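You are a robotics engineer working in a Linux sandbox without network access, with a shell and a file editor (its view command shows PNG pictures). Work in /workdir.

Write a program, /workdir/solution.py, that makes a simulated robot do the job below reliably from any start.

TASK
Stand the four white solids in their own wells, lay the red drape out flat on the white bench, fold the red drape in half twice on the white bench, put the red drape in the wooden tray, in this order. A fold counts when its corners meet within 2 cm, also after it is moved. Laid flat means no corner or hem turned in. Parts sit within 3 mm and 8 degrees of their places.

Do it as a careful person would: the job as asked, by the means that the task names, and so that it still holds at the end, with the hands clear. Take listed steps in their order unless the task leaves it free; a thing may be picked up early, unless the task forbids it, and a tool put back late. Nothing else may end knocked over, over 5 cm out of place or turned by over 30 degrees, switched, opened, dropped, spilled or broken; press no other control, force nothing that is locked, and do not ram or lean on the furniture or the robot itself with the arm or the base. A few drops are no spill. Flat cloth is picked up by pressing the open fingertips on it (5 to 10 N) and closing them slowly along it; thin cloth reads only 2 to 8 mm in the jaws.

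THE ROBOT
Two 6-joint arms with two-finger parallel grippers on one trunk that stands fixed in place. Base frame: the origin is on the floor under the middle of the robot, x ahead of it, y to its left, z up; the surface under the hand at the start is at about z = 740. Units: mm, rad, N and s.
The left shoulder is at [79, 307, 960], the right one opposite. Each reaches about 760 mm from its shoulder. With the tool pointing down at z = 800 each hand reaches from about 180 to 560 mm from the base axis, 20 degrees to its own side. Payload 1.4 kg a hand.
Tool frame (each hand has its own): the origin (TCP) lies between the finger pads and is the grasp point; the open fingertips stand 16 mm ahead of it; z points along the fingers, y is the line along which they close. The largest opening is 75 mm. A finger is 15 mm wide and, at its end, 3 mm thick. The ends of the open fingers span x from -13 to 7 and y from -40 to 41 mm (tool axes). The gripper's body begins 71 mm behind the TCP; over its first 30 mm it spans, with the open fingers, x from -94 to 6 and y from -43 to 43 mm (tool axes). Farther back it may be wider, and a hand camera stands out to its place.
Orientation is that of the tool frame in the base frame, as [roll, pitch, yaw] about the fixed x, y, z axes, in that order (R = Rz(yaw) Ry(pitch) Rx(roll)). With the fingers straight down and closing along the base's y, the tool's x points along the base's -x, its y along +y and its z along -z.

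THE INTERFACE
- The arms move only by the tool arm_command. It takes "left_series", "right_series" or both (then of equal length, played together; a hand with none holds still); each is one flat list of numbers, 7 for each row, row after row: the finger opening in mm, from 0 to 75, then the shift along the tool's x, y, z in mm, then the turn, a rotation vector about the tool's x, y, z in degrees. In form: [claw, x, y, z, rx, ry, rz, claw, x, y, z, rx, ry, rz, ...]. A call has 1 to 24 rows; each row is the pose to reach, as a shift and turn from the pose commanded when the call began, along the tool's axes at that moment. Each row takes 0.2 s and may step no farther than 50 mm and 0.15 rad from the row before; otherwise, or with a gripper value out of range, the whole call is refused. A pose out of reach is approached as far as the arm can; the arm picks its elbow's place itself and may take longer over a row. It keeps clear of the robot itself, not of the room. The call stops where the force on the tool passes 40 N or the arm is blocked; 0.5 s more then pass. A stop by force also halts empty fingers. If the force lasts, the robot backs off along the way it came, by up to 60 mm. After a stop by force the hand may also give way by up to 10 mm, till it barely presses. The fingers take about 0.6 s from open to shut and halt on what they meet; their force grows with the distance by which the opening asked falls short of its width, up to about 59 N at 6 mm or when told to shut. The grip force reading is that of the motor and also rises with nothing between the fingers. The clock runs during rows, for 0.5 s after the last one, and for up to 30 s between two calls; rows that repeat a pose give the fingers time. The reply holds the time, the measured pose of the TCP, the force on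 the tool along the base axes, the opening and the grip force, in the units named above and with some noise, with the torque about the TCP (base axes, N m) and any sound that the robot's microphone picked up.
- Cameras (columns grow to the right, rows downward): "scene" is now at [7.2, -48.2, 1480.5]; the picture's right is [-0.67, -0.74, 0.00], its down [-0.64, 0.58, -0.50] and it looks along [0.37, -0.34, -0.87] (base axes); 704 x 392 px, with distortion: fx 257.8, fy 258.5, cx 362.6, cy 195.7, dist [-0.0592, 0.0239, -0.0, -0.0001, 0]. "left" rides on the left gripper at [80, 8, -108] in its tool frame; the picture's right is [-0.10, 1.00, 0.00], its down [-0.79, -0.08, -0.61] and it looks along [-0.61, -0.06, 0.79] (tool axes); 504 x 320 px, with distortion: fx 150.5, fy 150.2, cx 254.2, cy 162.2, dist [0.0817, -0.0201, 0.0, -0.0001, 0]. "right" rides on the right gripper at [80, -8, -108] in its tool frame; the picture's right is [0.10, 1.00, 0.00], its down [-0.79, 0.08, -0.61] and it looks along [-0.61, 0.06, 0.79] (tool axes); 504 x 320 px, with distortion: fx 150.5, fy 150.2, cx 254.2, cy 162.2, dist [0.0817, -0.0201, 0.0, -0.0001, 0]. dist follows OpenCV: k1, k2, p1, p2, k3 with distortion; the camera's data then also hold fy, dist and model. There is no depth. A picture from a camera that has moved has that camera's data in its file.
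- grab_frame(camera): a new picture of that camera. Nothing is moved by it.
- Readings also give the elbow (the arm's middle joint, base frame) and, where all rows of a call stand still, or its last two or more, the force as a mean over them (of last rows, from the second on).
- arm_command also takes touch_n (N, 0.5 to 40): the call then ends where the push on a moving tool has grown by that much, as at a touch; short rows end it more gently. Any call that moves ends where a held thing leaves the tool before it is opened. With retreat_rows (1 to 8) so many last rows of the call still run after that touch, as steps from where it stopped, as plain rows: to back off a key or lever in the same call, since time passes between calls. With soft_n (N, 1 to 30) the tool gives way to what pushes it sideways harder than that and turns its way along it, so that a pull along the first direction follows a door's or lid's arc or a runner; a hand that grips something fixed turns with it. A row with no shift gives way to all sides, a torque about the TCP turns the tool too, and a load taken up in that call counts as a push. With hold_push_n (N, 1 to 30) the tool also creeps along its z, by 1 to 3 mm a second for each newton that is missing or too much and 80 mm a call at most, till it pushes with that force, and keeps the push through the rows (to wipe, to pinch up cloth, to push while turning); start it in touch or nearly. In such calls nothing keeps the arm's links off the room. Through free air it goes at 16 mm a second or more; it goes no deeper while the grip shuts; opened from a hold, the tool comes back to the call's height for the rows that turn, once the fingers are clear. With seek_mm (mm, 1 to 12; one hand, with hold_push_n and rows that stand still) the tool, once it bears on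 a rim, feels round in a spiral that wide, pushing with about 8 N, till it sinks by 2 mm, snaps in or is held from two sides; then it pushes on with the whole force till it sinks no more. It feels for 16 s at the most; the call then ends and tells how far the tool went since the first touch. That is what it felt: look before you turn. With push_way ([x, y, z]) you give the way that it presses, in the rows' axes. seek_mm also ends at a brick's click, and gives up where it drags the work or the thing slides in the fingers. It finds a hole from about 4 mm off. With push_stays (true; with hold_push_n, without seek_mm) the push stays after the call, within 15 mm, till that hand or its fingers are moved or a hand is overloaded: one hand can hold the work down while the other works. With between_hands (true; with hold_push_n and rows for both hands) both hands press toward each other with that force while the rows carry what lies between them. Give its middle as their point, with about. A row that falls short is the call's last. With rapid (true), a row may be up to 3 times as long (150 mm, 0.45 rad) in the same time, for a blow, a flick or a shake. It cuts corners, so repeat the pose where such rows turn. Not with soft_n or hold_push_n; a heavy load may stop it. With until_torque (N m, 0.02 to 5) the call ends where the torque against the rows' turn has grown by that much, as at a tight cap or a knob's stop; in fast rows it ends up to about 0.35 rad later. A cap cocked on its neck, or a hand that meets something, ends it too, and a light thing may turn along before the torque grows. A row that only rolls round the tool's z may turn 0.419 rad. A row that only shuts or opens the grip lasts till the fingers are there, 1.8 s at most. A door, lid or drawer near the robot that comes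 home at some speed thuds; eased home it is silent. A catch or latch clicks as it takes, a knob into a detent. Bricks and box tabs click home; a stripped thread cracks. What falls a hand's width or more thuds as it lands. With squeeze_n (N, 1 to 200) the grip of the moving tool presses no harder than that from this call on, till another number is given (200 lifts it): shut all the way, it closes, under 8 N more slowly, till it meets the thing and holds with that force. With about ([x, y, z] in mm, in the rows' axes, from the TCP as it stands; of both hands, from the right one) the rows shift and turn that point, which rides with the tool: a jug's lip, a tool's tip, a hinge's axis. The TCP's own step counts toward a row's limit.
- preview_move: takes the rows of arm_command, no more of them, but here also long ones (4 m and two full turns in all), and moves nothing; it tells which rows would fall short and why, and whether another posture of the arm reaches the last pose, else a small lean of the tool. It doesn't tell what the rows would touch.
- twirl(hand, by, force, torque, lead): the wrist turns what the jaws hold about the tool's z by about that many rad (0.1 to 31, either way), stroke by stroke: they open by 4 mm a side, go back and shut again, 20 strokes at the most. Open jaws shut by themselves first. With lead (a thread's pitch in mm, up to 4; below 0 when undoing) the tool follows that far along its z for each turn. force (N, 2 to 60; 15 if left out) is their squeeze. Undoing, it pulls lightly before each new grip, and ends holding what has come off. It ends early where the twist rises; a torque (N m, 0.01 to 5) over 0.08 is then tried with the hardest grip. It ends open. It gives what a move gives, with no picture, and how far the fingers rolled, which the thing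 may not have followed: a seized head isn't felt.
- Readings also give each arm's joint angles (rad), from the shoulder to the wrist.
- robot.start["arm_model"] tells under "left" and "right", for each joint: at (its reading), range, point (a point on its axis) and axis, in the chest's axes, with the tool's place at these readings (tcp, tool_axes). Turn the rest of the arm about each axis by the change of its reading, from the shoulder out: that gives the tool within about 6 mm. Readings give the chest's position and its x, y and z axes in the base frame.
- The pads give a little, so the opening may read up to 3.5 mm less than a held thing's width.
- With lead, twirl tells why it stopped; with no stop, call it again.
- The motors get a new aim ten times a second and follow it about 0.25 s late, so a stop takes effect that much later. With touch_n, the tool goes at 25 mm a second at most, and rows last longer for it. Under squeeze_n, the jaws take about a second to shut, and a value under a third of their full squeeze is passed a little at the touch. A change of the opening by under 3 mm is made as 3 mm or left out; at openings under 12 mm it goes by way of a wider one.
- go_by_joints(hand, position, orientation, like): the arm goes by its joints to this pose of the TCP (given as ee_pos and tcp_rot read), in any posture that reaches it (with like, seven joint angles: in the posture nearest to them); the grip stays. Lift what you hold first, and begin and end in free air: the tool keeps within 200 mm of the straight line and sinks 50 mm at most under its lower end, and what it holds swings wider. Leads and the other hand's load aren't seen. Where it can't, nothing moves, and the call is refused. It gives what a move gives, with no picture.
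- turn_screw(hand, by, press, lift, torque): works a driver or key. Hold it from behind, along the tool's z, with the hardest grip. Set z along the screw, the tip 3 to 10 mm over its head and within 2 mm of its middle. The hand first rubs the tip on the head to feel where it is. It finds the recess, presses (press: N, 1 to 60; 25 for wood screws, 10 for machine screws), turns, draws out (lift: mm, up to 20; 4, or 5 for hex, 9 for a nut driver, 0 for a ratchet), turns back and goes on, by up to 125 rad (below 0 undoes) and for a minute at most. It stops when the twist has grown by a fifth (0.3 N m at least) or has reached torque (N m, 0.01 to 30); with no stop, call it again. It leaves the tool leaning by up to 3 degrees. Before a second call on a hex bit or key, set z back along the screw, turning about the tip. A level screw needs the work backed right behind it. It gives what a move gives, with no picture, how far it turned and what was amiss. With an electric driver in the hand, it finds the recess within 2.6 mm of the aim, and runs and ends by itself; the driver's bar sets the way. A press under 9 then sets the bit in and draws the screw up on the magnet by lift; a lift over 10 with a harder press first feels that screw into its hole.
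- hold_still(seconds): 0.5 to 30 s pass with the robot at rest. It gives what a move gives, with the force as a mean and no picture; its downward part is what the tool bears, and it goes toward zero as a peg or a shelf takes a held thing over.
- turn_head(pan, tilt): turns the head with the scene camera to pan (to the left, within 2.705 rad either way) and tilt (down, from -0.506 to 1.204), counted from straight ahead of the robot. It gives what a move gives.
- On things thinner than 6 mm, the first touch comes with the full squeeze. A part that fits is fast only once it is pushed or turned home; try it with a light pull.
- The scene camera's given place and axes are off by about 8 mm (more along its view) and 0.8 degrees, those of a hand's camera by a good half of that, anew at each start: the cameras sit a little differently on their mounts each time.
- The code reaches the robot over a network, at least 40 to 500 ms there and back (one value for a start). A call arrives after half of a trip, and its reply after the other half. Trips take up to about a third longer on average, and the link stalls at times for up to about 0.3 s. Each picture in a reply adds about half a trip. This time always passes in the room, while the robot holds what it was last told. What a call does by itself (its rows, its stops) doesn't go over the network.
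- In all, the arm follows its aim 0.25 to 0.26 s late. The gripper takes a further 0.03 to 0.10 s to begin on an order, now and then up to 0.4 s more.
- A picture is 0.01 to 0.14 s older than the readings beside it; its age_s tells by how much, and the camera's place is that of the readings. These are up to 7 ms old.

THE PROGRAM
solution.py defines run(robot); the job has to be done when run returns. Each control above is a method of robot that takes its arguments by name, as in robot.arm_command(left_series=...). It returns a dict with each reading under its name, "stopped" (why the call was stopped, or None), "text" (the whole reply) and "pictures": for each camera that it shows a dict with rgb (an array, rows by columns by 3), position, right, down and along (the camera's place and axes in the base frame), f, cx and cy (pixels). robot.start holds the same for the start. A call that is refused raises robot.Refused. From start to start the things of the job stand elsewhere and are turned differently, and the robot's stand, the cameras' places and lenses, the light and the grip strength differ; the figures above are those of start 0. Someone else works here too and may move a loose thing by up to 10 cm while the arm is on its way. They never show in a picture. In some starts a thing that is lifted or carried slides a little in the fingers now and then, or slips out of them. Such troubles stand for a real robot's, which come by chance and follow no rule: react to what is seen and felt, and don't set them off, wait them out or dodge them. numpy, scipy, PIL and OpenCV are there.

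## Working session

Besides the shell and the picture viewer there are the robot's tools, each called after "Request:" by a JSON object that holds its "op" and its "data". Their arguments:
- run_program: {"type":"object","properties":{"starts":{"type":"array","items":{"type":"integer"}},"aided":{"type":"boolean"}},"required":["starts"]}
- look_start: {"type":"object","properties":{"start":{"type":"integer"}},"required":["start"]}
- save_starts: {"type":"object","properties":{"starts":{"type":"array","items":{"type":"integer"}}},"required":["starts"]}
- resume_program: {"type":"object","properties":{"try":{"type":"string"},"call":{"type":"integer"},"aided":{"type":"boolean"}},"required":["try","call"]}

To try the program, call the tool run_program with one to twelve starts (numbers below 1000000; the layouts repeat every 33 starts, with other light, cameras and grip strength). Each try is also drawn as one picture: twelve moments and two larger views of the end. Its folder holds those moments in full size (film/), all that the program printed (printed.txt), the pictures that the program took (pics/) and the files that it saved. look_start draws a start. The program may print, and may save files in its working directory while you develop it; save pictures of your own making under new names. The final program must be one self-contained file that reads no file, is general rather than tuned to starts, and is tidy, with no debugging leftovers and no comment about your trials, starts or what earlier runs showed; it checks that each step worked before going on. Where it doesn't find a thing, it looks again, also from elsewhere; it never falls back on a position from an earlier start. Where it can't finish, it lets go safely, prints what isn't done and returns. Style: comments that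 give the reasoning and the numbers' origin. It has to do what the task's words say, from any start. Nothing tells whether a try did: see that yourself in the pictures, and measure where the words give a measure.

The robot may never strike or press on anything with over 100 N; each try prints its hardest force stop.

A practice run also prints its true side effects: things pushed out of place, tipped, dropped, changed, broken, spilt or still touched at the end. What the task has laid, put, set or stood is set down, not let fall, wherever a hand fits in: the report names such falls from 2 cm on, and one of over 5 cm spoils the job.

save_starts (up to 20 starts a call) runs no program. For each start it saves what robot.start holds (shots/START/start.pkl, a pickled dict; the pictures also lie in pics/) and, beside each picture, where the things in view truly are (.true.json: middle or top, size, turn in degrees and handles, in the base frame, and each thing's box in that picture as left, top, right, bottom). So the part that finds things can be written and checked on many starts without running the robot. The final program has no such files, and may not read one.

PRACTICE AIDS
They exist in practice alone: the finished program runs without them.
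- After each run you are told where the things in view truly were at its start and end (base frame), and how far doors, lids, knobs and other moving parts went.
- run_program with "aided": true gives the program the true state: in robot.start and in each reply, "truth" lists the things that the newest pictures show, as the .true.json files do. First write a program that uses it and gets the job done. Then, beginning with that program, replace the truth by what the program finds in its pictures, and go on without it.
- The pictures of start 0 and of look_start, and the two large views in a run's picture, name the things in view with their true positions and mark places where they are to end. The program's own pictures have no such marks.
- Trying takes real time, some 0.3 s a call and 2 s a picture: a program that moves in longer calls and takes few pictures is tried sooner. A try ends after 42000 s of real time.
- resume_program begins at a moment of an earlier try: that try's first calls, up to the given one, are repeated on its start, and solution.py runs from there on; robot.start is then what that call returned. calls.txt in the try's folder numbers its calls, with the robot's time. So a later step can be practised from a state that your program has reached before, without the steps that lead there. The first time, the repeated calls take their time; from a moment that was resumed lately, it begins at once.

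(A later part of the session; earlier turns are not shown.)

```bash
cd /workdir && cat src/30_view.py src/35_body.py src/50_cell.py
```

```text
# ------------------------------------------------------------------ pictures

BRIGHTER = np.array([1.0, 1.0, 1.0]) / 3
LESS_WARM = np.array([-1.0, 0.0, 1.0])
# The outline of a finger as its own hand's camera sees it, from the root of
# the pad over the tip to the back: tool x, y outward from the pad, tool z.
FINGER = np.array([[-43.9, 0.0, -38.0], [-7.6, 0.0, 16.2], [6.5, 0.0, 16.0],
                   [6.5, 1.8, 16.0], [8.5, 5.6, -14.7], [10.6, 17.8, -50.0]])


def sample(image, uv):
    """Bilinear values of an image at pixel places of any shape."""
    grid = uv.reshape(-1, uv.shape[-2], 2).astype(np.float32)
    values = cv2.remap(image, grid, None, cv2.INTER_LINEAR, borderMode=cv2.BORDER_REPLICATE)
    return values.reshape(uv.shape[:-1] + image.shape[2:])


def disc(radius):
    return cv2.getStructuringElement(cv2.MORPH_ELLIPSE, (2 * int(radius) + 1,) * 2)


def fill_hull(mask, uv):
    cv2.fillConvexPoly(mask, cv2.convexHull(np.round(uv * 16).astype(np.int32)), 1, shift=4)


def given_place(picture):
    axes = np.array([picture["right"], picture["down"], picture["along"]], float).T
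    return np.array(picture["position"], float), Rotation.from_matrix(axes).as_matrix()


class Camera:
    """A camera, and how far it sits off the place that is given for it."""

    def __init__(self, name, start, arm=None):
        self.name, self.arm = name, arm
        self.error = np.zeros(6)  # shift and turn in its own axes
        if arm:
            p, R = given_place(start["pictures"][name])
            self.mount = np.array([80.0, -8.0 * SIDE[name], -108.0]), arm.read[1].T @ R
            # Its pictures' places differ from the arm's readings by a constant.
            self.bias = p - arm.read[0] - arm.read[1] @ self.mount[0]

    def set_error(self, error):
        self.error = error

    def corrected(self, p, R):
        return p + R @ self.error[:3], R @ turn_matrix(self.error[3:])


class View:
    """A picture, balanced so that the bench is white, and where it was taken."""

    def __init__(self, camera, picture):
        self.camera, self.given = camera, given_place(picture)
        self.focal = np.float32([picture["f"], picture.get("fy", picture["f"])])
        self.centre = np.float32([picture["cx"], picture["cy"]])
        self.k1, self.k2 = map(float, picture.get("dist", (0, 0))[:2])
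        arm = camera.arm
        if arm:
            R = self.given[1] @ camera.mount[1].T
            p = self.given[0] - camera.bias - R @ camera.mount[0]
            self.q = inverse(arm.hand, p, R) - GEAR_PLAY * arm.drag
            self.width = arm.width
        self.locate()

        rgb = cv2.GaussianBlur(np.asarray(picture["rgb"], np.float32), (0, 0), 0.6)
        pixels = rgb[::4, ::4].reshape(-1, 3)
        pixels = pixels[pixels.max(1) < 250]  # clipped ones have lost their colour cast
        self.colour = rgb / np.median(pixels[pixels.min(1) >= np.percentile(pixels.min(1), 75)], 0)
        self.grey = self.colour.mean(2)
        r, g, b = np.log(cv2.GaussianBlur(self.colour, (0, 0), 0.7) + 0.04).transpose(2, 0, 1)
        # Log colour ratios: the holder and tray are yellower than floor, door and drape.
        self.wood = (r - b > 0.45) & (g - b > 0.22) & (r - g < 0.6)
        self.red = (r - g > 0.4) & (g - b < 0.2) & ~self.wood
        self.blue = b - r > 0.25
        self.white = (abs(r - b) < 0.25) & (r - g < 0.2) & (self.grey > 0.2)
        self.mask_robot()
        self.evidence = {}

    def locate(self):
        """Place the view by the present calibration."""
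        arm = self.camera.arm
        if arm:
            p, R = self.tool = arm.tool(self.q + arm.offset)
            shift, turn = self.camera.corrected(*self.camera.mount)
            self.p, self.R = p + R @ shift, R @ turn
        else:
            self.p, self.R = self.camera.corrected(*self.given)

    def mask_robot(self):
        """Set self.open: 1 where neither the own hand nor the robot's plate is in the way."""
        hidden = np.zeros(self.grey.shape, np.uint8)
        if self.camera.arm:
            finger = np.vstack([FINGER, [[11, 21, -68], [-70, 0, -68], [-70, 21, -68]]]) + [0, self.width / 2, 0]
            body = np.array(list(itertools.product((-94, 10), (-50, 50), (-58, -100))))
            for part in (finger, finger * [1, -1, 1], body):
                fill_hull(hidden, self.project(self.tool[0] + part @ self.tool[1].T))
        else:
            corners = np.array(list(itertools.product((-1, 1), repeat=3)))
            fill_hull(hidden, self.project(PLATE_CENTRE + corners * PLATE_HALF))
        hidden[[0, -1]] = hidden[:, [0, -1]] = 1
        self.open = 1 - cv2.dilate(hidden, disc(3))

    def stretch(self, x):
        r2 = np.minimum(x[..., :1] ** 2 + x[..., 1:] ** 2, 4.0)
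        return 1 + r2 * (self.k1 + self.k2 * r2)

    def pixel(self, local):
        x = local[..., :2] / np.maximum(local[..., 2:], 1)
        return x * self.stretch(x) * self.focal + self.centre

    def project(self, points):
        return self.pixel((points - self.p) @ self.R)

    def on_plane(self, uv, z):
        x = bent = (np.asarray(uv, float) - self.centre) / self.focal
        for _ in range(12):
            x = bent / self.stretch(x)
        ray = np.concatenate([x, np.ones_like(x[..., :1])], -1) @ self.R.T
        return self.p + ray * (z - self.p[2]) / np.minimum(ray[..., 2:], -1e-3)

    def normals(self, points, along, out):
        """Pixels of edge points, and there the picture's normals on the side of out."""
        uv, ahead, beside = self.project(np.array([points, points + along, points + out]))
        normal = unit((ahead - uv)[:, ::-1] * [1, -1])
        return uv, normal * np.where(((beside - uv) * normal).sum(1) < 0, -1, 1)[:, None]

    def seek_edges(self, uv, normal, contrast, reach):
        """Distance along each normal to the best edge within reach pixels, and its strength.

        contrast is the colour change expected along the normal; None takes any.
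        """
        steps = np.arange(-reach - 1, reach + 1.01, 0.5)
        profile = sample(self.colour, uv[:, None] + steps[:, None] * normal[:, None])
        slope = profile[:, 2:] - profile[:, :-2]
        slope = norm(slope) / 3 ** 0.5 if contrast is None else slope @ contrast
        before, here, after, steps = slope[:, :-2], slope[:, 1:-1], slope[:, 2:], steps[2:-2]
        peaks = np.where((here >= before) & (here >= after), here, 0)
        best = np.arange(len(uv)), np.argmax(peaks * np.exp(-(steps / reach) ** 2), 1)
        lean = (after - before)[best] / np.maximum((2 * here - before - after)[best], 1e-6)
        return steps[best[1]] + 0.25 * np.clip(lean, -1, 1), peaks[best]
# -------------------------------------------------------------- rigid things

def polygon(sides, across):
    """Corners of a regular polygon; a hexagon has two on its x axis, a square none."""
    angles = 2 * np.pi * (np.arange(sides) + (0.5 if sides == 4 else 0.0)) / sides
    return np.array([level(a) for a in angles]) * across / 2 / np.cos(np.pi / sides)


def rim(corners, count):
    """About count points round a level polygon, with its direction and outward normal there."""
    each = int(np.ceil(count / len(corners)))
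    sides = np.roll(corners, -1, 0) - corners
    parts = 0.05 + 0.9 * (np.arange(each) + 0.5) / each
    points = (corners[:, None] + parts[:, None] * sides[:, None]).reshape(-1, 3)
    along = np.repeat(unit(sides), each, 0)
    return np.array([points, along, np.cross(along, UP)])


class Prism:
    """A prism round its own z axis, with its middle at p and turned by R."""

    def __init__(self, name, sides, across, height, top=0.0, detail=24, length=None):
        self.name, self.sides, self.across, self.height = name, sides, across, height
        self.round = sides > 6
        self.rest_z = BENCH_Z + top - height / 2
        self.p, self.R = self.rest_z * UP, np.eye(3)
        outline = polygon(sides, across) * [1, (length or across) / across, 1]
        self.corners = np.vstack([outline + s * height / 2 * UP for s in (1, -1)])
        middles, _, self.faces = rim(outline, sides)
        self.depths = norm(middles)
        # Edge points, each with its direction and the normals of the faces that meet there.
        table = [(p + s * height / 2 * UP, along, out, s * UP)
                 for s in (1, -1) for p, along, out in zip(*rim(outline, detail))]
        rims = len(table)
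        table += [(corner + t * height * UP, UP, self.faces[i], self.faces[i - 1])
                  for i, corner in enumerate(outline) for t in (-0.36, -0.12, 0.12, 0.36)]
        self.table = np.array(table).transpose(1, 0, 2)
        self.sharp = (np.arange(len(table)) < rims) | (not self.round)

    def at(self, p, R=None):
        """A copy in another pose."""
        other = copy.copy(self)
        other.p, other.R = np.asarray(p, float), self.R if R is None else R
        return other

    def place(self, points):
        return self.p + points @ self.R.T

    def within(self, p, R):
        """This pose counted in a frame; carried_by undoes it."""
        return self.at((self.p - p) @ R, R.T @ self.R)

    def carried_by(self, p, R):
        return self.at(p + R @ self.p, R @ self.R)

    def carrier(self, goal):
        """The pose of the frame that carries this to goal."""
        R = goal.R @ self.R.T
        return goal.p - R @ self.p, R

    def raised(self, height):
        return self.at(self.p + height * UP)

    @property
    def yaw(self):
        return heading(self.R[:, 0])

    def twins(self):
        """The poses that look the same, but for those with the z axis pointing down."""
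        turns = [self.R @ rx(flip) @ rz(2 * np.pi * k / self.sides)
                 for flip in (0, np.pi) for k in range(self.sides)]
        return [self.at(self.p, R) for R in turns if R[2, 2] > -0.5]

    def edges(self, eye, outline_only=False):
        """Points, directions and outward sides, in own axes, of the edges seen from eye."""
        points, along, one, other = self.table
        sight = (eye - self.p) @ self.R - points
        a, b = (sight * one).sum(1) > 0, (sight * other).sum(1) > 0
        seen = (a != b) | (a & self.sharp & (not outline_only))
        return np.array([points, along, one + other])[:, seen]

    def gap(self, points):
        """About how far points lie outside, below zero inside."""
        local = (points - self.p) @ self.R
        side = (local @ self.faces.T - self.depths).max(-1)
        end = abs(local[..., 2]) - self.height / 2
        return np.where((side > 0) & (end > 0), np.hypot(side, end), np.maximum(side, end))

    def hides(self, eye, points):
        """Whether this stands between eye and each of the points."""
        normals = np.vstack([self.faces, UP, -UP]) @ self.R.T
        depths = np.append(self.depths, [self.height / 2] * 2) + 1
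        # The line of sight is inside from the last face that it enters to the first that it leaves.
        before, after = (eye - self.p) @ normals.T - depths, (points - self.p) @ normals.T - depths
        crossing = before / np.where(before == after, 1e-9, before - after)
        enters = np.where(before >= after, crossing, 0).max(-1)
        return np.maximum(enters, 0) < np.where(before < after, crossing, 1).min(-1)


class Ball(Prism):
    def __init__(self, name, across):
        super().__init__(name, 32, across, across)
        self.corners = np.vstack([polygon(12, 0.966 * across * np.cos(a)) + across / 2 * np.sin(a) * UP
                                  for a in np.linspace(-np.pi / 2, np.pi / 2, 7)])

    def twins(self):
        return [self.at(self.p, rz(yaw) @ ry(-lean)) for yaw in np.radians(np.arange(0, 360, 15))
                for lean in np.radians(np.arange(-40, 56, 8))]

    def edges(self, eye, outline_only=False):
        sight = (eye - self.p) @ self.R
        axis, sine = unit(sight), min(self.across / 2 / norm(sight), 0.9)
        side = unit(np.cross(axis, np.eye(3)[np.argmin(abs(axis))]))
        out = self.faces[:, :2] @ [side, np.cross(axis, side)]
        points = self.across / 2 * (sine * axis + np.sqrt(1 - sine ** 2) * out)
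        return np.array([points, np.cross(axis, out), out])

    def gap(self, points):
        return norm(points - self.p) - self.across / 2

    def hides(self, eye, points):
        sight = points - eye
        nearest = np.clip(sight @ (self.p - eye) / (sight ** 2).sum(-1), 0, 1)
        return self.gap(eye + nearest[:, None] * sight) < 1


# Sizes of the things, as measured. The wells are given by their place in the
# holder's own axes and their outline; all but the ball's leave 1 mm a side.
CUBE, HEXAGON = Prism("cube", 4, 44.0, 44.0), Prism("six-sided prism", 6, 44.0, 62.0)
CYLINDER, BALL = Prism("cylinder", 24, 48.0, 70.0), Ball("ball", 48.0)
HOLDER = Prism("holder", 4, 149.0, 20.0, top=24.0, detail=64)
TRAY = Prism("tray", 4, 277.0, 24.0, top=28.0, detail=96)
BOARD = Prism("board", 4, 155.0, 8.0, top=8.0)
BENCH = Prism("bench", 4, 680.0, 0.1, detail=160, length=1180.0)  # its x points to the wall
WELLS = {name: (np.array([x, y, HOLDER.height / 2]), polygon(sides, across))
         for name, x, y, sides, across in [
             (CUBE.name, -38, -38, 4, 46.0), (HEXAGON.name, 38, 38, 6, 46.0),
             (CYLINDER.name, -38, 38, 24, 50.0), (BALL.name, 38, -38, 24, 34.0)]}
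WELL_RIMS = np.hstack([rim(centre + outline, 24) for centre, outline in WELLS.values()])

# Maps of the bench from above cover this patch of the base frame.
MAP_STEP = 3.0
MAP = np.stack(np.meshgrid(np.arange(-180, 960, MAP_STEP), np.arange(-840, 900, MAP_STEP), [0.0],
                           indexing="ij"), -1)[:, :, 0].astype(np.float32)


def from_above(view, image, z):
    """An image as a map of the plane at height z; zero where that isn't seen."""
    return sample(np.float32(image) * view.open, view.project(MAP + np.float32(z * UP)))


def find_square(shape, inside, around):
    """Where a square covers the most of one map and the band round it the most of another.

    Gives the shape standing there and the mean of the first map over it.
    """
    best = -np.inf, None, 0.0
    span = np.arange(-0.75 * shape.across - 30, 0.75 * shape.across + 31, MAP_STEP)
    span -= span[len(span) // 2]
    grid = np.stack(np.meshgrid(span, span, indexing="ij"), -1)
    for yaw in np.radians(np.arange(0, 90, 4)):
        beyond = abs(grid @ rz(yaw)[:2, :2]).max(-1) - shape.across / 2
        square = np.float32(beyond < 0)
        cover = cv2.filter2D(inside, -1, square)
        score = cover + cv2.filter2D(around, -1, np.float32(abs(beyond - 13) < 9))
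        cell = np.unravel_index(score.argmax(), score.shape)
        if score[cell] > best[0]:
            found = shape.at(at_height(MAP[cell], shape.p[2]), rz(yaw))
            best = score[cell], found, cover[cell] / square.sum()
    return best[1:]


def well_contrast(holder, views):
    """How much darker the views are just inside the wells' rims than outside."""
    points, _, out = WELL_RIMS
    total = 0.0
    for view in views:
        uv = view.project(holder.place(np.array([points + 2.5 * out, points - 2.5 * out])))
        outside, inside = np.log(sample(view.grey, uv) + 0.02)
        seen = sample(np.float32(view.open & view.wood), uv).min(0)
        total += (np.clip(outside - inside, -0.3, 0.3) * seen).sum()
    return total


def with_wells_turned_right(holder, views):
    """The holder's outline is the same every quarter turn; its wells aren't."""
    turned = [holder.at(holder.p, holder.R @ rz(k * np.pi / 2)) for k in range(4)]
    return max(turned, key=lambda h: well_contrast(h, views))
# ------------------------------------------------------------------- survey

LEANS = sorted(np.radians(np.arange(-55, 56, 5)), key=abs)
EASY = 0.25  # the least ease at which a grip is tried


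def find_bench(views, middle, yaws):
    """The bench's top, searched for round a guess of its middle."""
    cells = np.mgrid[-90:91:5, -210:211:5, 0:1].reshape(3, -1).T
    best = -np.inf, None
    for yaw in yaws:
        bench, shifts = BENCH.at(at_height(middle, BENCH.p[2]), rz(yaw)), cells @ rz(yaw).T
        scores = solid_score(bench, views, shifts=shifts, blur=1.2)
        if scores.max() > best[0]:
            best = scores.max(), bench.at(bench.p + shifts[scores.argmax()])
    return fit_solid(best[1], views, spread=(15, 15, 0, 0, 0, 0.05), reaches=(2, 2))


def find_furnishing(view):
    """The holder, the tray and the board in a scene view; None for what it doesn't show."""
    wood, bare = (from_above(view, m, HOLDER.p[2]) for m in (view.wood, view.white & (view.grey > 0.45)))
    holder, holder_seen = find_square(HOLDER, wood - bare, bare - 2 * wood)
    wood[holder.gap(MAP + holder.p * UP) < 30] = 0
    tray, tray_seen = find_square(TRAY, wood - bare / 2, -wood)
    blue = from_above(view, view.blue, BOARD.p[2])
    board, board_seen = find_square(BOARD, blue, -blue)
    # The robot may hide most of the tray, and the solids half of the board.
    return (holder if holder_seen > 0.5 else None, tray if tray_seen > 0.04 else None,
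            board if board_seen > 0.15 else None)


def find_heap(view):
    """A box round the drape, as an obstacle; None if the view doesn't show it."""
    red = np.uint8(from_above(view, view.red, BENCH_Z + 15) > 0.5)
    count, labels, stats, _ = cv2.connectedComponentsWithStats(cv2.morphologyEx(red, cv2.MORPH_OPEN, disc(3)))
    if count < 2:
        return None
    cells = MAP[labels == 1 + stats[1:, cv2.CC_STAT_AREA].argmax()]
    middle, (across, length), angle = cv2.minAreaRect(cells[:, :2].copy())
    # Its skirts are low, so the box is a little smaller than its outline.
    box = Prism("drape", 4, 0.85 * across, 65.0, top=65.0, length=0.85 * length)
    return box.at(at_height(middle, box.rest_z), rz(np.radians(angle)))


def room_round(thing, others):
    """The least gap between a thing's rim, at the bench, and the others."""
    points = thing.place(rim(thing.corners[:thing.sides], 48)[0])
    return min(other.gap(points * [1, 1, 0] + other.p * UP).min() for other in others)


def spread_out(arm, poses, count):
    """So many of the poses, as unlike in their joint angles as can be, in a short order."""
    joints = np.array([arm.joints(*pose) for pose in poses]).reshape(-1, 6)
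    weighted = joints * [1.5, 1, 1, 1, 1, 0.7]
    chosen = [0][:len(poses)]
    while len(chosen) < min(count, len(poses)):
        chosen.append(norm(weighted[:, None] - weighted[chosen]).min(1).argmax())
    return [poses[i] for i in sorted(chosen, key=lambda i: joints[i, 5], reverse=arm.aim[5] > 0)]


class Cell(Rig):
    """The robot with its cameras, and what it knows of the bench."""

    def __init__(self, robot):
        super().__init__(robot)
        self.cameras = {arm: Camera(arm.hand, robot.start, arm) for arm in self.arms}
        self.cameras[None] = Camera("scene", robot.start)
        self.holder = self.tray = self.board = self.bench = self.heap = None
        self.solids, self.seated, self.vacated = {}, set(), []
        self.homes = {}  # where the things stood that have been shifted out of the way
        self.first_glance = None
        self.chance = np.random.default_rng(0)

    def look(self, arm=None):
        """A view from an arm's hand, or from the head."""
        camera = self.cameras[arm]
        return View(camera, self.robot.grab_frame(camera=camera.name)["pictures"][camera.name])

    def wall_gap(self, centres, radii):
        """Clearance of balls from the bench's back edge, where the wall is."""
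        return (self.bench.across / 2 - (centres - self.bench.p) @ self.bench.R[:, 0] - radii).min()

    def edge_gap(self, points):
        """How far points lie inside the bench's outline."""
        return (self.bench.depths - (points - self.bench.p) @ self.bench.R @ self.bench.faces.T).min(-1)

    def nearest_arm(self, p):
        return min(self.arms, key=lambda arm: norm(p - arm.shoulder))

    def obstacles(self, but=None):
        things = [self.holder, self.tray, self.board, self.heap, *self.solids.values()]
        return [thing for thing in things if thing and (not but or thing.name != but.name)]

    def ease(self, arm, p, R, balls, obstacles):
        """The least margin of a pose and of the way up from it: 0 for none, near 1 for ample."""
        if R[2, 2] > -0.4 or norm(p - arm.shoulder) > 780:
            return -9.0
        margin = arm.leeway(p, R) / 0.2
        if margin > 0:
            centres, radii = p + balls[:, :3] @ R.T, balls[:, 3]
            # The farther back on the hand, the less exactly its place is known.
            ample = 6 + 0.08 * norm(balls[:, :3])
            margin = min(1.0, margin, arm.leeway(p + LIFT * UP, R) / 0.2, self.wall_gap(centres, radii) / 40,
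                         ((centres[:, 2] - BENCH_Z - radii) / ample).min())
            for thing in obstacles:
                gap = ((thing.gap(centres) - radii) / ample).min()
                margin = min(margin, 0.8 + gap / 5 if thing is self.heap else gap)  # the drape may be brushed
        # Of equals, take an upright hand with its wrist little rolled.
        return margin - 0.3 * (1 + R[2, 2]) - 0.02 * abs(arm.joints(p, R)[5])

    def viewpoints(self, arm, target, nearest, count):
        """Poses in free air that show target above the fingertips, from as near as the arm gets."""
        azimuth, poses = heading(target - arm.shoulder), []
        for distance in np.linspace(nearest, 480, 1500):
            lean, slant, roll, aside, more = self.chance.uniform(
                [-0.15, -0.45, -1.5, -0.2, 0], [0.75, 0.45, 1.5, 0.2, 70])
            R = rz(azimuth) @ ry(-lean) @ rx(slant) @ tool_turn(roll)
            p = target - R @ ((distance + more) * unit([-0.29, aside, 1]) + self.cameras[arm].mount[0])
            centres, radii = p + OPEN_HAND[:, :3] @ R.T, OPEN_HAND[:, 3]
            if ((centres[:, 2] - radii).min() > CLEAR_Z and self.wall_gap(centres, radii) > 90
                    and arm.leeway(p, R) > 0.1):
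                poses.append((p, R))
                if len(poses) == 5 * count:
                    break
        return spread_out(arm, poses, count)

    def inspect(self, arm, target, nearest, count):
        """Views of target from several sides."""
        views = []
        self.park([other for other in self.arms if other is not arm])
        for pose in self.viewpoints(arm, target, nearest, count):
            try:
                self.travel(arm, *pose, claw=OPEN, rest=3)
            except Stopped as trouble:
                print(f"Looking from where the {arm.hand} arm stopped: {trouble}")
            views.append(self.look(arm))
        return views

    def overview(self):
        """Scene views, with the head turned if need be, till holder, tray and board are found."""
        pan, tilt = self.robot.start["head pan, tilt"]
        views, things = [], [None] * 3
        for turn in (0.0, 0.45, -0.45):
            if turn:
                self.note(self.robot.turn_head(pan=pan + turn, tilt=tilt))
            views.append(self.look())
            things = [old or new for old, new in zip(things, find_furnishing(views[-1]))]
            if all(things):
                self.holder, self.tray, self.board = things
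                return views
        raise Failed("the holder, the tray and the parts board are not all to be seen")

    def survey(self):
        """Find the furnishing and calibrate the cameras and arms on it."""
        self.park(self.arms)
        views = self.overview()
        self.holder = with_wells_turned_right(self.holder, views)
        # The board and the tray stand toward the bench's two ends, along its front.
        back = heading(self.board.p - self.tray.p) - np.pi / 2
        self.bench = find_bench(views, (self.board.p + self.tray.p) / 2 + 190 * level(back),
                                back + np.radians(np.arange(-22, 22)))
        for arm in (self.right, self.left):
            targets = sorted([(self.holder.p, 230), (self.tray.p, 340)],
                             key=lambda target: norm(target[0] - arm.shoulder))
            for target, count in zip(targets, (5, 4)):
                views += self.inspect(arm, *target, count)
        calibrate(views, [self.holder, self.tray])
        self.bench = find_bench(views, self.bench.p, self.bench.yaw + np.radians([-1, 0, 1]))
        self.first_glance = self.glance()

    def refind(self, thing, view, hiding=()):
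        """Take the holder's or the tray's pose from a view, if that shows it."""
        seated = [self.solids[name] for name in self.seated]
        found = refind_wood(thing, view, seated + list(hiding))
        if found:
            self.note_moved(thing, found)
        return bool(found)

    def note_moved(self, thing, to):
        for name in self.seated if thing is self.holder else ():
            self.solids[name] = self.solids[name].within(thing.p, thing.R).carried_by(to.p, to.R)
        thing.p, thing.R = to.p, to.R

    def glance(self):
        """A view from the head with the arms out of the way; notes what has been moved."""
        self.park(self.arms)
        view = self.look()
        self.heap = find_heap(view)
        for thing in (self.holder, self.tray):
            found = refind_wood(thing, view, [self.solids[name] for name in self.seated])
            if found and norm(found.p - thing.p) > 12:
                self.note_moved(thing, found)
        return view

    def handles(self, thing):
        """Where the holder or the tray can be gripped, in its own axes: fingertip place, yaw, width."""
        sides = np.arange(4) * np.pi / 2
        if thing is self.tray:
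            walls = [(rz(side) @ [along, 137, -2], side, 5.0) for side in sides for along in range(-105, 106, 35)]
        else:
            # The wall between an empty well and the outside, or a seated solid that can't turn in its well.
            walls = [(centre + rz(side) @ [0, 29, -8], side, 16.0)
                     for name, (centre, _) in WELLS.items() if name not in self.seated
                     for side in sides if centre @ rz(side)[:, 1] > 0]
            walls += [(WELLS[shape.name][0] + (0.72 * shape.height - 24) * UP, yaw, shape.across)
                      for shape in (CUBE, HEXAGON) if shape.name in self.seated
                      for yaw in np.arange(shape.sides // 2) * 2 * np.pi / shape.sides]
        return [(point, yaw + flip, width) for point, yaw, width in walls for flip in (0, np.pi)]

    def shift(self, thing, goal):
        """Slide the holder or the tray along the bench to goal."""
        def pose(body, point, yaw, width, lean):
            R = tool_turn(body.yaw + yaw, lean)
            return body.place(point) - TIP * R[2, 2] * UP, R

        def ease(arm, handle, lean):
            balls = hand_balls(handle[2] + 28)
            balls = balls[balls[:, 2] < 0]  # the fingertips go into the thing
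            obstacles = [other for other in self.obstacles()
                         if other is thing or other.gap(thing.place(handle[0])) > 0]
            lever = norm(np.cross(thing.R @ handle[0], unit(goal.p - thing.p)))
            return min(self.ease(arm, *pose(thing, *handle, lean), balls, obstacles),
                       self.ease(arm, *pose(goal, *handle, lean), balls, fixed)) - lever / 400

        fixed = [other for other in self.obstacles(but=thing)
                 if thing is self.tray or other.name not in self.seated]
        self.homes.setdefault(thing.name, thing.at(thing.p))
        for _ in range(4):
            options = itertools.product(self.arms, self.handles(thing), LEANS)
            best, arm, handle, lean = max(((ease(*option), *option) for option in options), key=first)
            print("shift", thing.name, goal.p - thing.p, "%.2f" % best, arm.hand, handle, round(np.degrees(lean)), "call", SPY[0].calls)  # dev
            if best < -0.1:
                break
            self.park([other for other in self.arms if other is not arm])
            self.travel(arm, *pose(thing.raised(LIFT), *handle, lean), claw=handle[2] + 28, rest=3)
            before = thing.p
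            if not self.refind(thing, self.look(arm)):
                self.glance()
            if norm(thing.p - before) > 20:
                continue
            self.travel(arm, *pose(thing.raised(LIFT), *handle, lean), rest=0)
            self.move(arm, *pose(thing.raised(25), *handle, lean), step=15)
            self.settle([arm])
            self.move(arm, *pose(thing, *handle, lean), step=6, rest=1)
            self.stay([arm], 4, claw=0.0)
            print("   width", arm.width)  # dev
            if abs(arm.width - handle[2]) < 2 + 0.4 * handle[2]:
                held = thing.within(*arm.pose)
                self.move(arm, *pose(goal.raised(2), *handle, lean), step=8)
                self.settle([arm], within=6)
                self.note_moved(thing, goal.at(at_height(held.carried_by(*arm.pose).p, thing.p[2])))
            self.let_go([arm], handle[2] + 20)
            self.refind(thing, self.look(arm))
            if norm(thing.p - goal.p) < 15:
                return
        raise Failed(f"the {thing.name} could not be shifted")
```

```bash
cd /workdir && cat src/70_see_drape.py src/75_hands.py src/80_spread.py src/x_dev.py src/x_run.py old/x_spread.py
```

```text
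# ---------------------------------------------------------- seeing the drape

DRAPE = 400.0  # the side of the square drape
CLOTH_Z = BENCH_Z + 1.5
OUTLINE_STEP = 2.0
ZOOM = 3  # outlines are traced in a picture enlarged so many times


def cloth_mask(view):
    """The drape in the enlarged picture, cut where its colour is half blended with the ground's."""
    # This mix of the colours is near zero for white, grey, wood and blue alike.
    redness = view.colour @ np.float32([1, -2, 1])
    core = cv2.morphologyEx(np.uint8(view.red & (redness > 0.05)), cv2.MORPH_OPEN, disc(1))
    share = redness / np.maximum(cv2.dilate(cv2.blur(redness, (3, 3)), disc(2)), 0.05)
    share = np.maximum(share * cv2.dilate(core, disc(2)), cv2.erode(core, disc(1)))
    return np.uint8(cv2.resize(share, None, fx=ZOOM, fy=ZOOM, interpolation=cv2.INTER_LINEAR) > 0.5)


def fit_line(points):
    """A point on the best line, its direction from the first point on, and the scatter about it."""
    middle = points.mean(0)
    _, spread, axes = np.linalg.svd(points - middle, full_matrices=False)
    return middle, axes[0] * np.sign(axes[0] @ (points[-1] - points[0])), spread[1] / len(points) ** 0.5


class Tip:
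    """A place where an outline juts out, with the two edges that lead away from it."""

    def __init__(self, outline, index):
        self.index = index
        runs = [outline.run(index, way * DRAPE) for way in (1, -1)]
        # The picture's blur rounds off the first few millimetres.
        (a, one, scatter_a), (b, other, scatter_b) = (fit_line(run[3:22]) for run in runs)
        self.hems = one, other
        self.angle = np.arccos(np.clip(one @ other, -1, 1))
        crossing = a + one * np.linalg.lstsq(np.array([one, -other]).T, b - a, rcond=None)[0][0]
        self.bluntness = norm(crossing - runs[0][0])
        self.p = crossing if self.bluntness < 7 else runs[0][0]
        self.scatter = max(scatter_a, scatter_b)
        self.lengths = [self.smooth_length(run) for run in runs]
        inside = self.p + np.mgrid[8:41:4, 8:41:4].reshape(2, -1).T @ np.array(self.hems)
        self.roughness = np.log(sample(outline.view.grey, outline.view.project(inside)) + 0.02).std()
        doubts = [(self.angle - np.pi / 2) / 0.2, self.bluntness / 10, self.scatter / 1.0, self.roughness / 0.1,
                  60 / sum(self.lengths)]
        self.cornerness = 1 / (1 + np.square(doubts).sum() ** 2)

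    @staticmethod
    def smooth_length(run):
        """How far an edge goes on without a kink."""
        ways = unit(run[10:] - run[3:-7])
        kinks = np.append((ways[7:] * ways[:-7]).sum(1) < np.cos(0.4), True)
        return (kinks.argmax() + 12) * OUTLINE_STEP


class Outline:
    """The drape's outline in a view, as points on the bench, anticlockwise."""

    def __init__(self, view):
        self.view = view
        contours = cv2.findContours(cloth_mask(view), cv2.RETR_EXTERNAL, cv2.CHAIN_APPROX_NONE)[0]
        contour = max(contours, key=cv2.contourArea, default=())
        if len(contour) < 60 * ZOOM:
            raise Failed("the drape is not to be seen")
        points = view.on_plane((contour[:, 0] + 0.5) / ZOOM - 0.5, CLOTH_Z)
        points = np.clip(np.mean([np.roll(points, k, 0) for k in range(-2, 3)], 0), -1200, 1200)
        area = cv2.contourArea(np.float32(points[:, :2]), oriented=True)
        points, self.area = points[::1 if area > 0 else -1], abs(area)
        way = np.cumsum(norm(points - np.roll(points, 1, 0)))
        stops = np.arange(0, way[-1], OUTLINE_STEP)
        self.points = np.array([np.interp(stops, way, k, period=way[-1]) for k in points.T]).T

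    def run(self, index, length):
        """The points from index on for so many mm, clockwise if that is below zero."""
        steps = np.sign(length) * np.arange(abs(length) / OUTLINE_STEP)
        return self.points[(index + steps.astype(int)) % len(self.points)]

    def tips(self):
        ahead, behind = (unit(np.roll(self.points, k, 0) - self.points) for k in (-9, 9))
        turn = np.arctan2(np.cross(ahead, behind)[:, 2], -(ahead * behind).sum(1))
        sharpest = turn >= np.max([np.roll(turn, k) for k in range(-9, 10)], 0)
        seen = sample(cv2.erode(self.view.open, disc(2)), self.view.project(self.points)) > 0
        return [Tip(self, i) for i in np.flatnonzero(sharpest & seen & (turn > 0.45))]
# -------------------------------------------------------- handling the drape

FINGERTIP = np.array([0.0, 0.0, TIP])
TIP_HALF = 7.0  # half the length of a fingertip's end
TILTS = sorted(np.radians(np.arange(-48, 81, 4)), key=abs)
MOST_ROLL = np.radians(92)  # from the way to the fingertips; the tool's offset adds to it
PRESS = 4.0  # N beyond the joints' friction, which adds about as much again


class Pinch:
    """Where the two fingertips come down on the cloth."""

    def __init__(self, outer, inner):
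        self.outer, self.inner = outer, inner
        self.p, self.opening = at_height((outer + inner) / 2, BENCH_Z), norm(inner - outer)
        self.yaw = heading(inner - outer) + np.pi / 2


def on_fingertips(point, R):
    """The tool's pose with the lowest corners of its fingertips at point."""
    return point - R @ (FINGERTIP - [TIP_HALF * np.clip(8 * R[2, 0], -1, 1), 0, 0]), R


def resampled(points, count):
    """So many points at even steps along a broken line, its first point left out."""
    points = np.array(points, float)
    way = np.cumsum(np.append(0, norm(np.diff(points, axis=0)) + 1e-6))
    return np.array([np.interp(np.linspace(0, way[-1], count + 1)[1:], way, k) for k in points.T]).T


def tilted(arm, tip, R, tilt):
    """The pose with the fingertips at tip, turned from R so that they lean away from the shoulder."""
    R = turn_matrix(tilt * np.cross(level(heading(tip - arm.shoulder)), UP)) @ R
    return tip - R @ FINGERTIP, R


def least_tilt(arm, tip, R, guide=0.0):
    """The tilt nearest to guide that brings tip within easy reach, or else the one that comes nearest."""
    leeways = []
    for tilt in TILTS:
        leeways.append(arm.leeway(*tilted(arm, tip, R, guide + tilt)))
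        if leeways[-1] > 0.06:
            break
    return guide + TILTS[np.argmax(leeways)]


def fingertips(pose):
    return pose[0] + pose[1] @ FINGERTIP


class Hands:
    """Pinching, carrying and releasing cloth."""

    def __init__(self, cell):
        self.cell = cell
        self.bearing = {}  # the yaw, lean and tilt of each hand that holds cloth

    def stance(self, arm, pinch, facing):
        """The ease, yaw and lean of the best way to stand on a pinch, if possible facing that heading."""
        balls = hand_balls(pinch.opening)
        balls, obstacles = balls[balls[:, 2] < 0], self.cell.obstacles()
        options, azimuth = [], heading(pinch.p - arm.shoulder)
        for flip, skew in itertools.product((0, np.pi), (0, -0.2, 0.2)):
            yaw = azimuth + wrap(pinch.yaw + flip + skew - azimuth)
            for lean in LEANS:
                ease = self.cell.ease(arm, *on_fingertips(pinch.p, tool_turn(yaw, lean)), balls, obstacles)
                merit = min(ease, 0.45) - abs(skew) - 0.1 * abs(lean) - 0.05 * abs(wrap(yaw - facing))
                options.append((merit, ease, yaw, lean))
                if ease > 0.45:
                    break
        return max(options, key=first)[1:]

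    def pinch(self, grips, press=PRESS, rows=10):
        """Press the open fingertips on the cloth ({arm: (pinch, yaw, lean)}) and close them slowly."""
        cell, arms = self.cell, list(grips)
        self.bearing.update({arm: np.array([yaw, lean, 0.0]) for arm, (_, yaw, lean) in grips.items()})
        grips = {arm: (on_fingertips(pinch.p, tool_turn(yaw, lean)), pinch.opening) for arm, (pinch, yaw, lean) in grips.items()}
        for arm, ((p, R), opening) in grips.items():
            if norm(arm.goal[0] - p) > 50:
                cell.travel(arm, p + LIFT * UP, R, claw=opening, rest=0)
        cell.play({arm: arm.line(p + 25 * UP, R, 20) for arm, ((p, R), _) in grips.items()},
                  claw={arm: opening for arm, (_, opening) in grips.items()})
        cell.settle(arms, tries=2)
        cell.play({arm: arm.line(*pose, 6) for arm, (pose, _) in grips.items()}, rest=0)
        cell.stay(arms, 3, push=-press * UP)
        for arm in arms: print("   pressed", arm.hand, arm.pose[0] - arm.goal[0], arm.force)  # dev
        cell.stay(arms, rows, push=-press * UP, claw=0.0)
        cell.play({arm: arm.line(p + 20 * UP, R, 7) for arm, ((p, R), _) in grips.items()})
        print("   widths", [arm.width for arm in arms], "call", SPY[0].calls)  # dev

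    def carry(self, ways, turn=0.0, step=25.0, **options):
        """Take the fingertips along broken lines ({arm: points}) while the hands turn and come upright.

        Cloth doesn't mind a twist, so the hands also turn and tilt as far as the arms need it.
        """
        lines = {arm: [fingertips(arm.goal), *points] for arm, points in ways.items()}
        count = int(max(norm(np.diff(line, axis=0)).sum() for line in lines.values()) / step) + 1
        paths = {}
        for arm, line in lines.items():
            tips, (yaw, lean, tilt) = resampled(line, count), self.bearing[arm]
            azimuths = heading((tips - arm.shoulder).T)
            yaws, leans = np.linspace([yaw, lean], [yaw + turn, 0], count + 1)[1:].T
            turns = list(map(tool_turn, np.clip(yaws, azimuths - MOST_ROLL, azimuths + MOST_ROLL), leans))
            tilts = np.linspace(tilt, least_tilt(arm, tips[-1], turns[-1]), count + 1)[1:]
            paths[arm] = [arm.joints(*tilted(arm, tip, R, least_tilt(arm, tip, R, guide)))
                          for tip, R, guide in zip(tips, turns, tilts)]
            self.bearing[arm] = yaw + turn, 0.0, tilts[-1]
        self.cell.play(paths, **options)

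    def stretch(self, most):
        """Draw the hands apart till the cloth between them is taut; gives their distance."""
        left, right = arms = self.cell.arms
        while True:
            ends = [fingertips(arm.goal) for arm in arms]
            asked, span = norm(ends[0] - ends[1]), norm(fingertips(left.pose) - fingertips(right.pose))
            if asked - span > 14 or asked > most:
                print("   stretch %.0f %.0f" % (asked, span))  # dev
                return span
            out = 12 * unit(ends[0] - ends[1])
            self.carry({left: [ends[0] + out], right: [ends[1] - out]})
# ------------------------------------------------------- spreading the drape

INSET = 13.0  # from a hem to the middle of a fingertip
PLEAT = 40.0  # the opening with which flat cloth is pinched


def corner_pinch(corner, along, inward):
    """A pinch just inside a corner that closes across the hem that leads along from it."""
    outer = corner + INSET * (along + inward)
    return Pinch(outer, outer + PLEAT * inward)


def edge_pinch(outline, point, inward):
    """The pinch nearest to a point of the outline that has both fingertips well on the cloth."""
    shape = np.float32(outline.points[:, :2])
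    spots = point + np.mgrid[-48:49:4, -48:49:4, 0:1].reshape(3, -1).T
    for outer in spots[np.argsort(norm(spots - point))]:
        for skew in (0, -0.3, 0.3, -0.6, 0.6):
            ends = outer, outer + PLEAT * rz(skew) @ inward
            if all(cv2.pointPolygonTest(shape, p[:2], True) > INSET - 2 + 8 * abs(skew) for p in ends):
                return Pinch(*ends)
    return None


class Spreading:
    """The second step: from a heap to a flat square."""

    def __init__(self, cell, site):
        self.cell, self.hands, self.site = cell, Hands(cell), site

    def outline(self):
        view = self.cell.glance()
        self.cell.heap = None
        return Outline(view)

    def pairs(self, outline):
        """Pairs of tips, anticlockwise, by how likely they are to be the ends of one hem."""
        pairs = []
        for a, b in itertools.permutations(outline.tips(), 2):
            span, way = norm(b.p - a.p), unit(b.p - a.p)
            edge = outline.run(a.index, (b.index - a.index) % len(outline.points) * OUTLINE_STEP)
            bulge = np.cross(edge - a.p, way)[:, 2]
            straight = 1 / (1 + (bulge.max() / 20) ** 2 + (bulge.min() / 40) ** 2)
            merit = (a.cornerness + 0.2) * (b.cornerness + 0.2) * straight * min(span / DRAPE, 2 - span / DRAPE) ** 2
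            if span > 170 and len(edge) < 0.55 * len(outline.points):
                pairs.append((merit * self.cell.chance.uniform(0.8, 1), a, b))
        return sorted(pairs, key=first, reverse=True)

    def grips(self, pinches):
        """Grips of the two hands on two pinches, and the turn that lines these up; None if there are none."""
        cell = self.cell
        ways = [(wrap(self.site.yaw + np.pi / 2 - heading(left.p - right.p)), left, right)
                for left, right in (pinches, pinches[::-1])]
        for turn, left, right in sorted(ways, key=lambda way: abs(way[0])):
            if abs(turn) < 2.0:
                grips, eases = {}, []
                for arm, own, other in ((cell.left, left, right), (cell.right, right, left)):
                    ease, *stance = self.hands.stance(arm, own, heading(other.p - own.p))
                    grips[arm] = own, *stance
                    eases.append(ease)
                joints = {arm.hand: arm.joints(*on_fingertips(pinch.p, tool_turn(yaw, lean)))
                          for arm, (pinch, yaw, lean) in grips.items()}
                if min(eases) > 0.05 and arms_gap(joints, OPEN_HAND) > 40:
                    return grips, turn
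        return None

    def choose(self, outline):
        for merit, a, b in self.pairs(outline):
            inward = np.cross(UP, unit(b.p - a.p))
            pinches = [corner_pinch(tip.p, *hems) if tip.cornerness > 0.4 and hems[1] @ inward > 0.7
                       else edge_pinch(outline, tip.p, inward) for tip, hems in ((a, a.hems), (b, b.hems[::-1]))]
            found = all(pinches) and self.grips(pinches)
            print("  pair %.3f %.2f %.2f" % (merit, a.cornerness, b.cornerness), a.p[:2], b.p[:2], found and np.degrees([g[1:] for g in found[0].values()]).round().tolist())  # dev
            if found:
                show(outline.view, [], "take", [outline.points] + [[p.outer, p.inner] for p in pinches])  # dev
                grips, turn = found
                return grips, turn, -np.sign(rz(turn) @ inward @ self.site.R[:, 0])
        raise Failed("no two places on the drape are within reach of the hands")

    def take(self, grips):
        for _ in range(3):
            self.hands.pinch(grips)
            grips = {arm: grip for arm, grip in grips.items() if arm.width < 0.6}
            if not grips:
                return True
        return False

    def lay(self, turn, way):
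        """Lift the drape clear, pull it taut and draw it over the bench, outward (way 1) or inward (-1)."""
        cell, hands, site = self.cell, self.hands, self.site

        def ways(*stations):
            return {arm: [site.place(np.array([way * x, side * span / 2, z])) for x, span, z in stations]
                    for arm, side in zip(cell.arms, (1, -1))}

        span = norm(fingertips(cell.left.pose) - fingertips(cell.right.pose))
        hands.carry({arm: [fingertips(arm.goal) + 120 * UP] for arm in cell.arms}, rest=0)
        hang = DRAPE - INSET - PLEAT
        hands.carry(ways((0, span, hang + 40)), turn, step=35)
        span = hands.stretch(560)
        show(cell.look(), [], "hang")  # dev
        start, end = -235, hang - DRAPE / 2
        hands.carry(ways((start, span, hang + 20)), rest=4)
        span = min(span, DRAPE)
        hands.carry(ways((start + 60, span, hang - 20), (end - 10, span, 35), (end, span, 6)), step=20)
        drape("laid")  # dev
        hands.carry(ways((end + PLEAT / 2, span, 4)), step=5, claw=PLEAT + 6)
        hands.carry(ways((end + PLEAT / 2, span, 130)), step=20)
import os, pickle, time, traceback
np.set_printoptions(precision=1, suppress=True, linewidth=170)
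T0 = time.time()
_log = open("log.txt", "w")
_texts = open("texts.txt", "w")
def print(*a):
    _log.write(" ".join(map(str, a)).replace(".0,", ",").replace(".0]", "]") + "\n"); _log.flush()
TRUTH, SPY = {}, []
START = int(os.getcwd().split("start")[-1].split("_")[0]) if "start" in os.getcwd() else -1
def show(view, things, tag, points=(), scale=2):
    im = cv2.resize(np.clip(view.colour[..., ::-1] * 215, 0, 255).astype(np.uint8), None, fx=scale, fy=scale, interpolation=cv2.INTER_CUBIC)
    sets = [t.place(t.edges(view.p)[0]) for t in things if t] + [np.reshape(p, (-1, 3)) for p in points]
    for P, col in zip(sets, itertools.cycle([(0, 255, 0), (255, 0, 0), (0, 255, 255), (255, 0, 255), (255, 255, 0)])):
        for u in view.project(P):
            if abs(u).max() < 5000: cv2.circle(im, tuple(int(round(16 * ((x + .5) * scale - .5))) for x in u), 16 if len(P) > 8 else 40, col, -1, cv2.LINE_AA, 4)
    name = "dbg_%03d_%s" % (SPY[0].calls, tag); cv2.imwrite(name + ".jpg", im)
    v = copy.copy(view); v.evidence = {}; v.colour = v.colour.astype(np.float16); v.grey = None
    pickle.dump(dict(view={k: x for k, x in v.__dict__.items() if k != "camera"}, things=[(t.name, t.p, t.R) for t in things if t], points=points, truth=dict(TRUTH)), open(name + ".pkl", "wb"))
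def miss(solid):
    t = next((t for n, t in TRUTH.items() if n.endswith(solid.name) and "centre" in t), None)
    return t and "vs truth %s tilt %.0f/%d" % (solid.p - t["centre"], np.degrees(np.arccos(min(1, solid.R[2, 2]))), t["tilt"])
class Spy:
    """Counts calls and keeps the truth."""
    def __init__(self, robot):
        self._r = robot; self.start = robot.start; self.Refused = robot.Refused; self.calls = 0; self.truth = TRUTH; SPY.append(self); self._see(robot.start)
    def _see(self, r):
        self.truth.update({t["name"]: t for t in r.get("truth") or []})
    def __getattr__(self, name):
        f = getattr(self._r, name)
        def call(**kw):
            self.calls += 1; r = f(**kw); self._see(r)
            _texts.write("%d %s %r\n" % (self.calls, name, {k: v for k, v in r.items() if k in ("text", "stopped")})); _texts.flush()
            return r
        return call
def run(robot):
    try: main(Spy(robot))
    except Exception: print(traceback.format_exc())
    print("real %.0f" % (time.time() - T0))
def drape(tag=""):
    d = TRUTH.get("red drape")
    if d: print("DRAPE", tag, d["own_corners"], "open", d["lies_open"], "top", d["top_z"], "call", SPY[0].calls, "real %.0f" % (time.time() - T0))
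def keep(cell, **more):
    g = cell.first_glance, cell.robot, cell.reply; cell.first_glance = cell.robot = cell.reply = None
    def plain(o):
        if isinstance(o, (Arm, Camera, Prism)): return {k: v for k, v in o.__dict__.items() if k != "arm"}
    pickle.dump(dict(arms=[plain(a) for a in cell.arms], cams=[plain(c) for c in cell.cameras.values()], things={k: plain(getattr(cell, k)) for k in ("holder", "tray", "board", "bench")},
                     solids={k: (s.p, s.R) for k, s in cell.solids.items()}, seated=cell.seated, homes={k: (s.p, s.R) for k, s in cell.homes.items()}, more=more), open("keep_%03d.pkl" % SPY[0].calls, "wb"))
    cell.first_glance, cell.robot, cell.reply = g
def restore(robot, run, call):
    d = pickle.load(open("/workdir/runs/%s/keep_%03d.pkl" % (run, call), "rb")); robot.calls = call
    robot.start = dict(pickle.load(open("/workdir/shots/0/start.pkl", "rb")), **{k: v for k, v in robot.start.items() if k != "pictures"})
    c = Cell(robot)
    for o, s in zip(c.arms + list(c.cameras.values()), d["arms"] + d["cams"]): o.__dict__.update(s)
    for k, s in d["things"].items(): o = copy.copy(HOLDER); o.__dict__.update(s); setattr(c, k, o)
    shapes = {s.name: s for s in SOLIDS + [HOLDER, TRAY]}
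    c.solids = {k: shapes[k].at(*v) for k, v in d["solids"].items()}; c.homes = {k: shapes[k].at(*v) for k, v in d["homes"].items()}; c.seated = d["seated"]
    return c, d["more"]
def own(): return np.array(TRUTH["red drape"]["own_corners"], float) * [1, 1, 0] + BENCH_Z * UP
def cpinch(corner, along, inward, alpha):
    d = np.cos(alpha) * inward + np.sin(alpha) * along
    inner = corner + 13 * (along + inward) + 16 * d / max(np.cos(alpha), np.sin(alpha))
    return Pinch(inner - 48 * d, inner)
def main(robot):
    c, more = restore(robot, "026_start13", 150); h = Hands(c); L, R = c.arms
    c.look(); o = own(); grips = {}; goal = {}
    for arm, a, b, t, tb in ((L, 0, 3, 1, 2), (R, 3, 0, 2, 1)):
        al, inw = unit(o[b] - o[a]), unit(o[t] - o[a])
        p = cpinch(o[a], al, inw, np.pi / 4); e, *st = h.stance(arm, p, heading(al)); print(e, np.degrees(st)); grips[arm] = p, *st
        goal[arm] = o[t] + 29 * (unit(o[tb] - o[t]) - inw)
    h.pinch(grips)
    def see(tag, arms=c.arms):
        for a in arms: show(c.look(a), [], a.hand + tag)
        drape(tag)
    see("got")
    def arc(a, b, peak): return [a + t * (b - a) + z * peak * UP for t, z in ((0.1, 0.3), (0.4, 1), (0.6, 1), (0.93, 0.3))] + [b + 12 * UP]
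    h.carry({a: arc(grips[a][0].inner, goal[a], 125) for a in c.arms}, step=18)
    c.settle(c.arms); see("over"); keep(c)
    h.carry({a: [goal[a] + 5 * UP] for a in c.arms}, step=4)
    h.carry({a: [goal[a] + [-12, 0, 5]] for a in c.arms}, step=4, claw=40.0); see("open")
    h.carry({a: [goal[a] + [-12, 0, 70]] for a in c.arms}, step=10); see("up")
    show(c.glance(), [], "fold1"); c.heap = None; drape("fold1"); keep(c)
    o = own(); along = np.array([1.0, 0, 0]); inw = unit(o[1] - o[2]); along = np.cross(inw, UP)
    e0 = (o[2] + o[3]) / 2 + 70 * along; g = (o[0] + o[1]) / 2 + 70 * along - 30 * inw
    p = Pinch(e0 - 15 * inw, e0 + 32 * inw); e, *st = h.stance(L, p, 0); print(e, np.degrees(st))
    h.pinch({L: (p, *st)}); see("got2", [L])
    h.carry({L: arc(p.inner, g, 125)[:3]}, step=18); see("mid2", [L]); show(c.look(), [], "mid2")
    h.carry({L: arc(p.inner, g, 125)[3:]}, step=18); c.settle([L]); see("over2", [L])
    h.carry({L: [g + 12 * inw + 9 * UP]}, step=4, claw=40.0); see("open2", [L])
    h.carry({L: [g + 12 * inw + 70 * UP]}, step=10); see("up2", [L])
    show(c.glance(), [], "fold2"); drape("fold2"); keep(c)
def main(robot):
    c = Cell(robot); c.survey(); T = robot.truth
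    site = Prism("site", 4, DRAPE, 0.1)
    for y in range(120, -100, -5):
        site = site.at([415, y, BENCH_Z])
        if min(room_round(site, [c.holder]) - 25, room_round(site, [c.board]) - 45) > 0: break
    goal = c.tray.at(c.tray.p)
    while room_round(site, [goal]) < 25: goal.p = goal.p - [0, 5, 0]
    print("site", site.p, "tray", c.tray.p, goal.p)
    if norm(goal.p - c.tray.p) > 12:
        try: c.shift(c.tray, goal)
        except Failed as e: print("FAILED", e); c.let_go(c.arms[1:], OPEN)
    s = Spreading(c, site)
    global PLEAT
    PLEAT = 30.0 if START in (1, 23) else 50.0 if START in (11, 21) else 40.0
    for k in range(5):
        o = s.outline(); drape(k); keep(c, site=(site.p, site.R))
        oc = np.array(T["red drape"]["own_corners"], float)
        for t in o.tips():
            d = norm(oc - t.p).min()
            if d < 10 and k or t.cornerness > 0.25: print("  tip %.2f d %.0f ang %.0f blunt %.1f scat %.1f rough %.2f" % (t.cornerness, d, np.degrees(t.angle), t.bluntness, t.scatter, t.roughness), np.array(t.lengths))
        print("area %.3f" % (o.area / DRAPE ** 2))
        if k == 4 or T["red drape"]["lies_open"] > 0.97: break
        try:
            grips, turn, way = s.choose(o)
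            if not s.take(grips): raise Failed("no grip")
            s.lay(turn, way)
        except Failed as e: print("FAILED", e); c.let_go(c.arms, OPEN)
    show(o.view, [], "end", [o.points])
```

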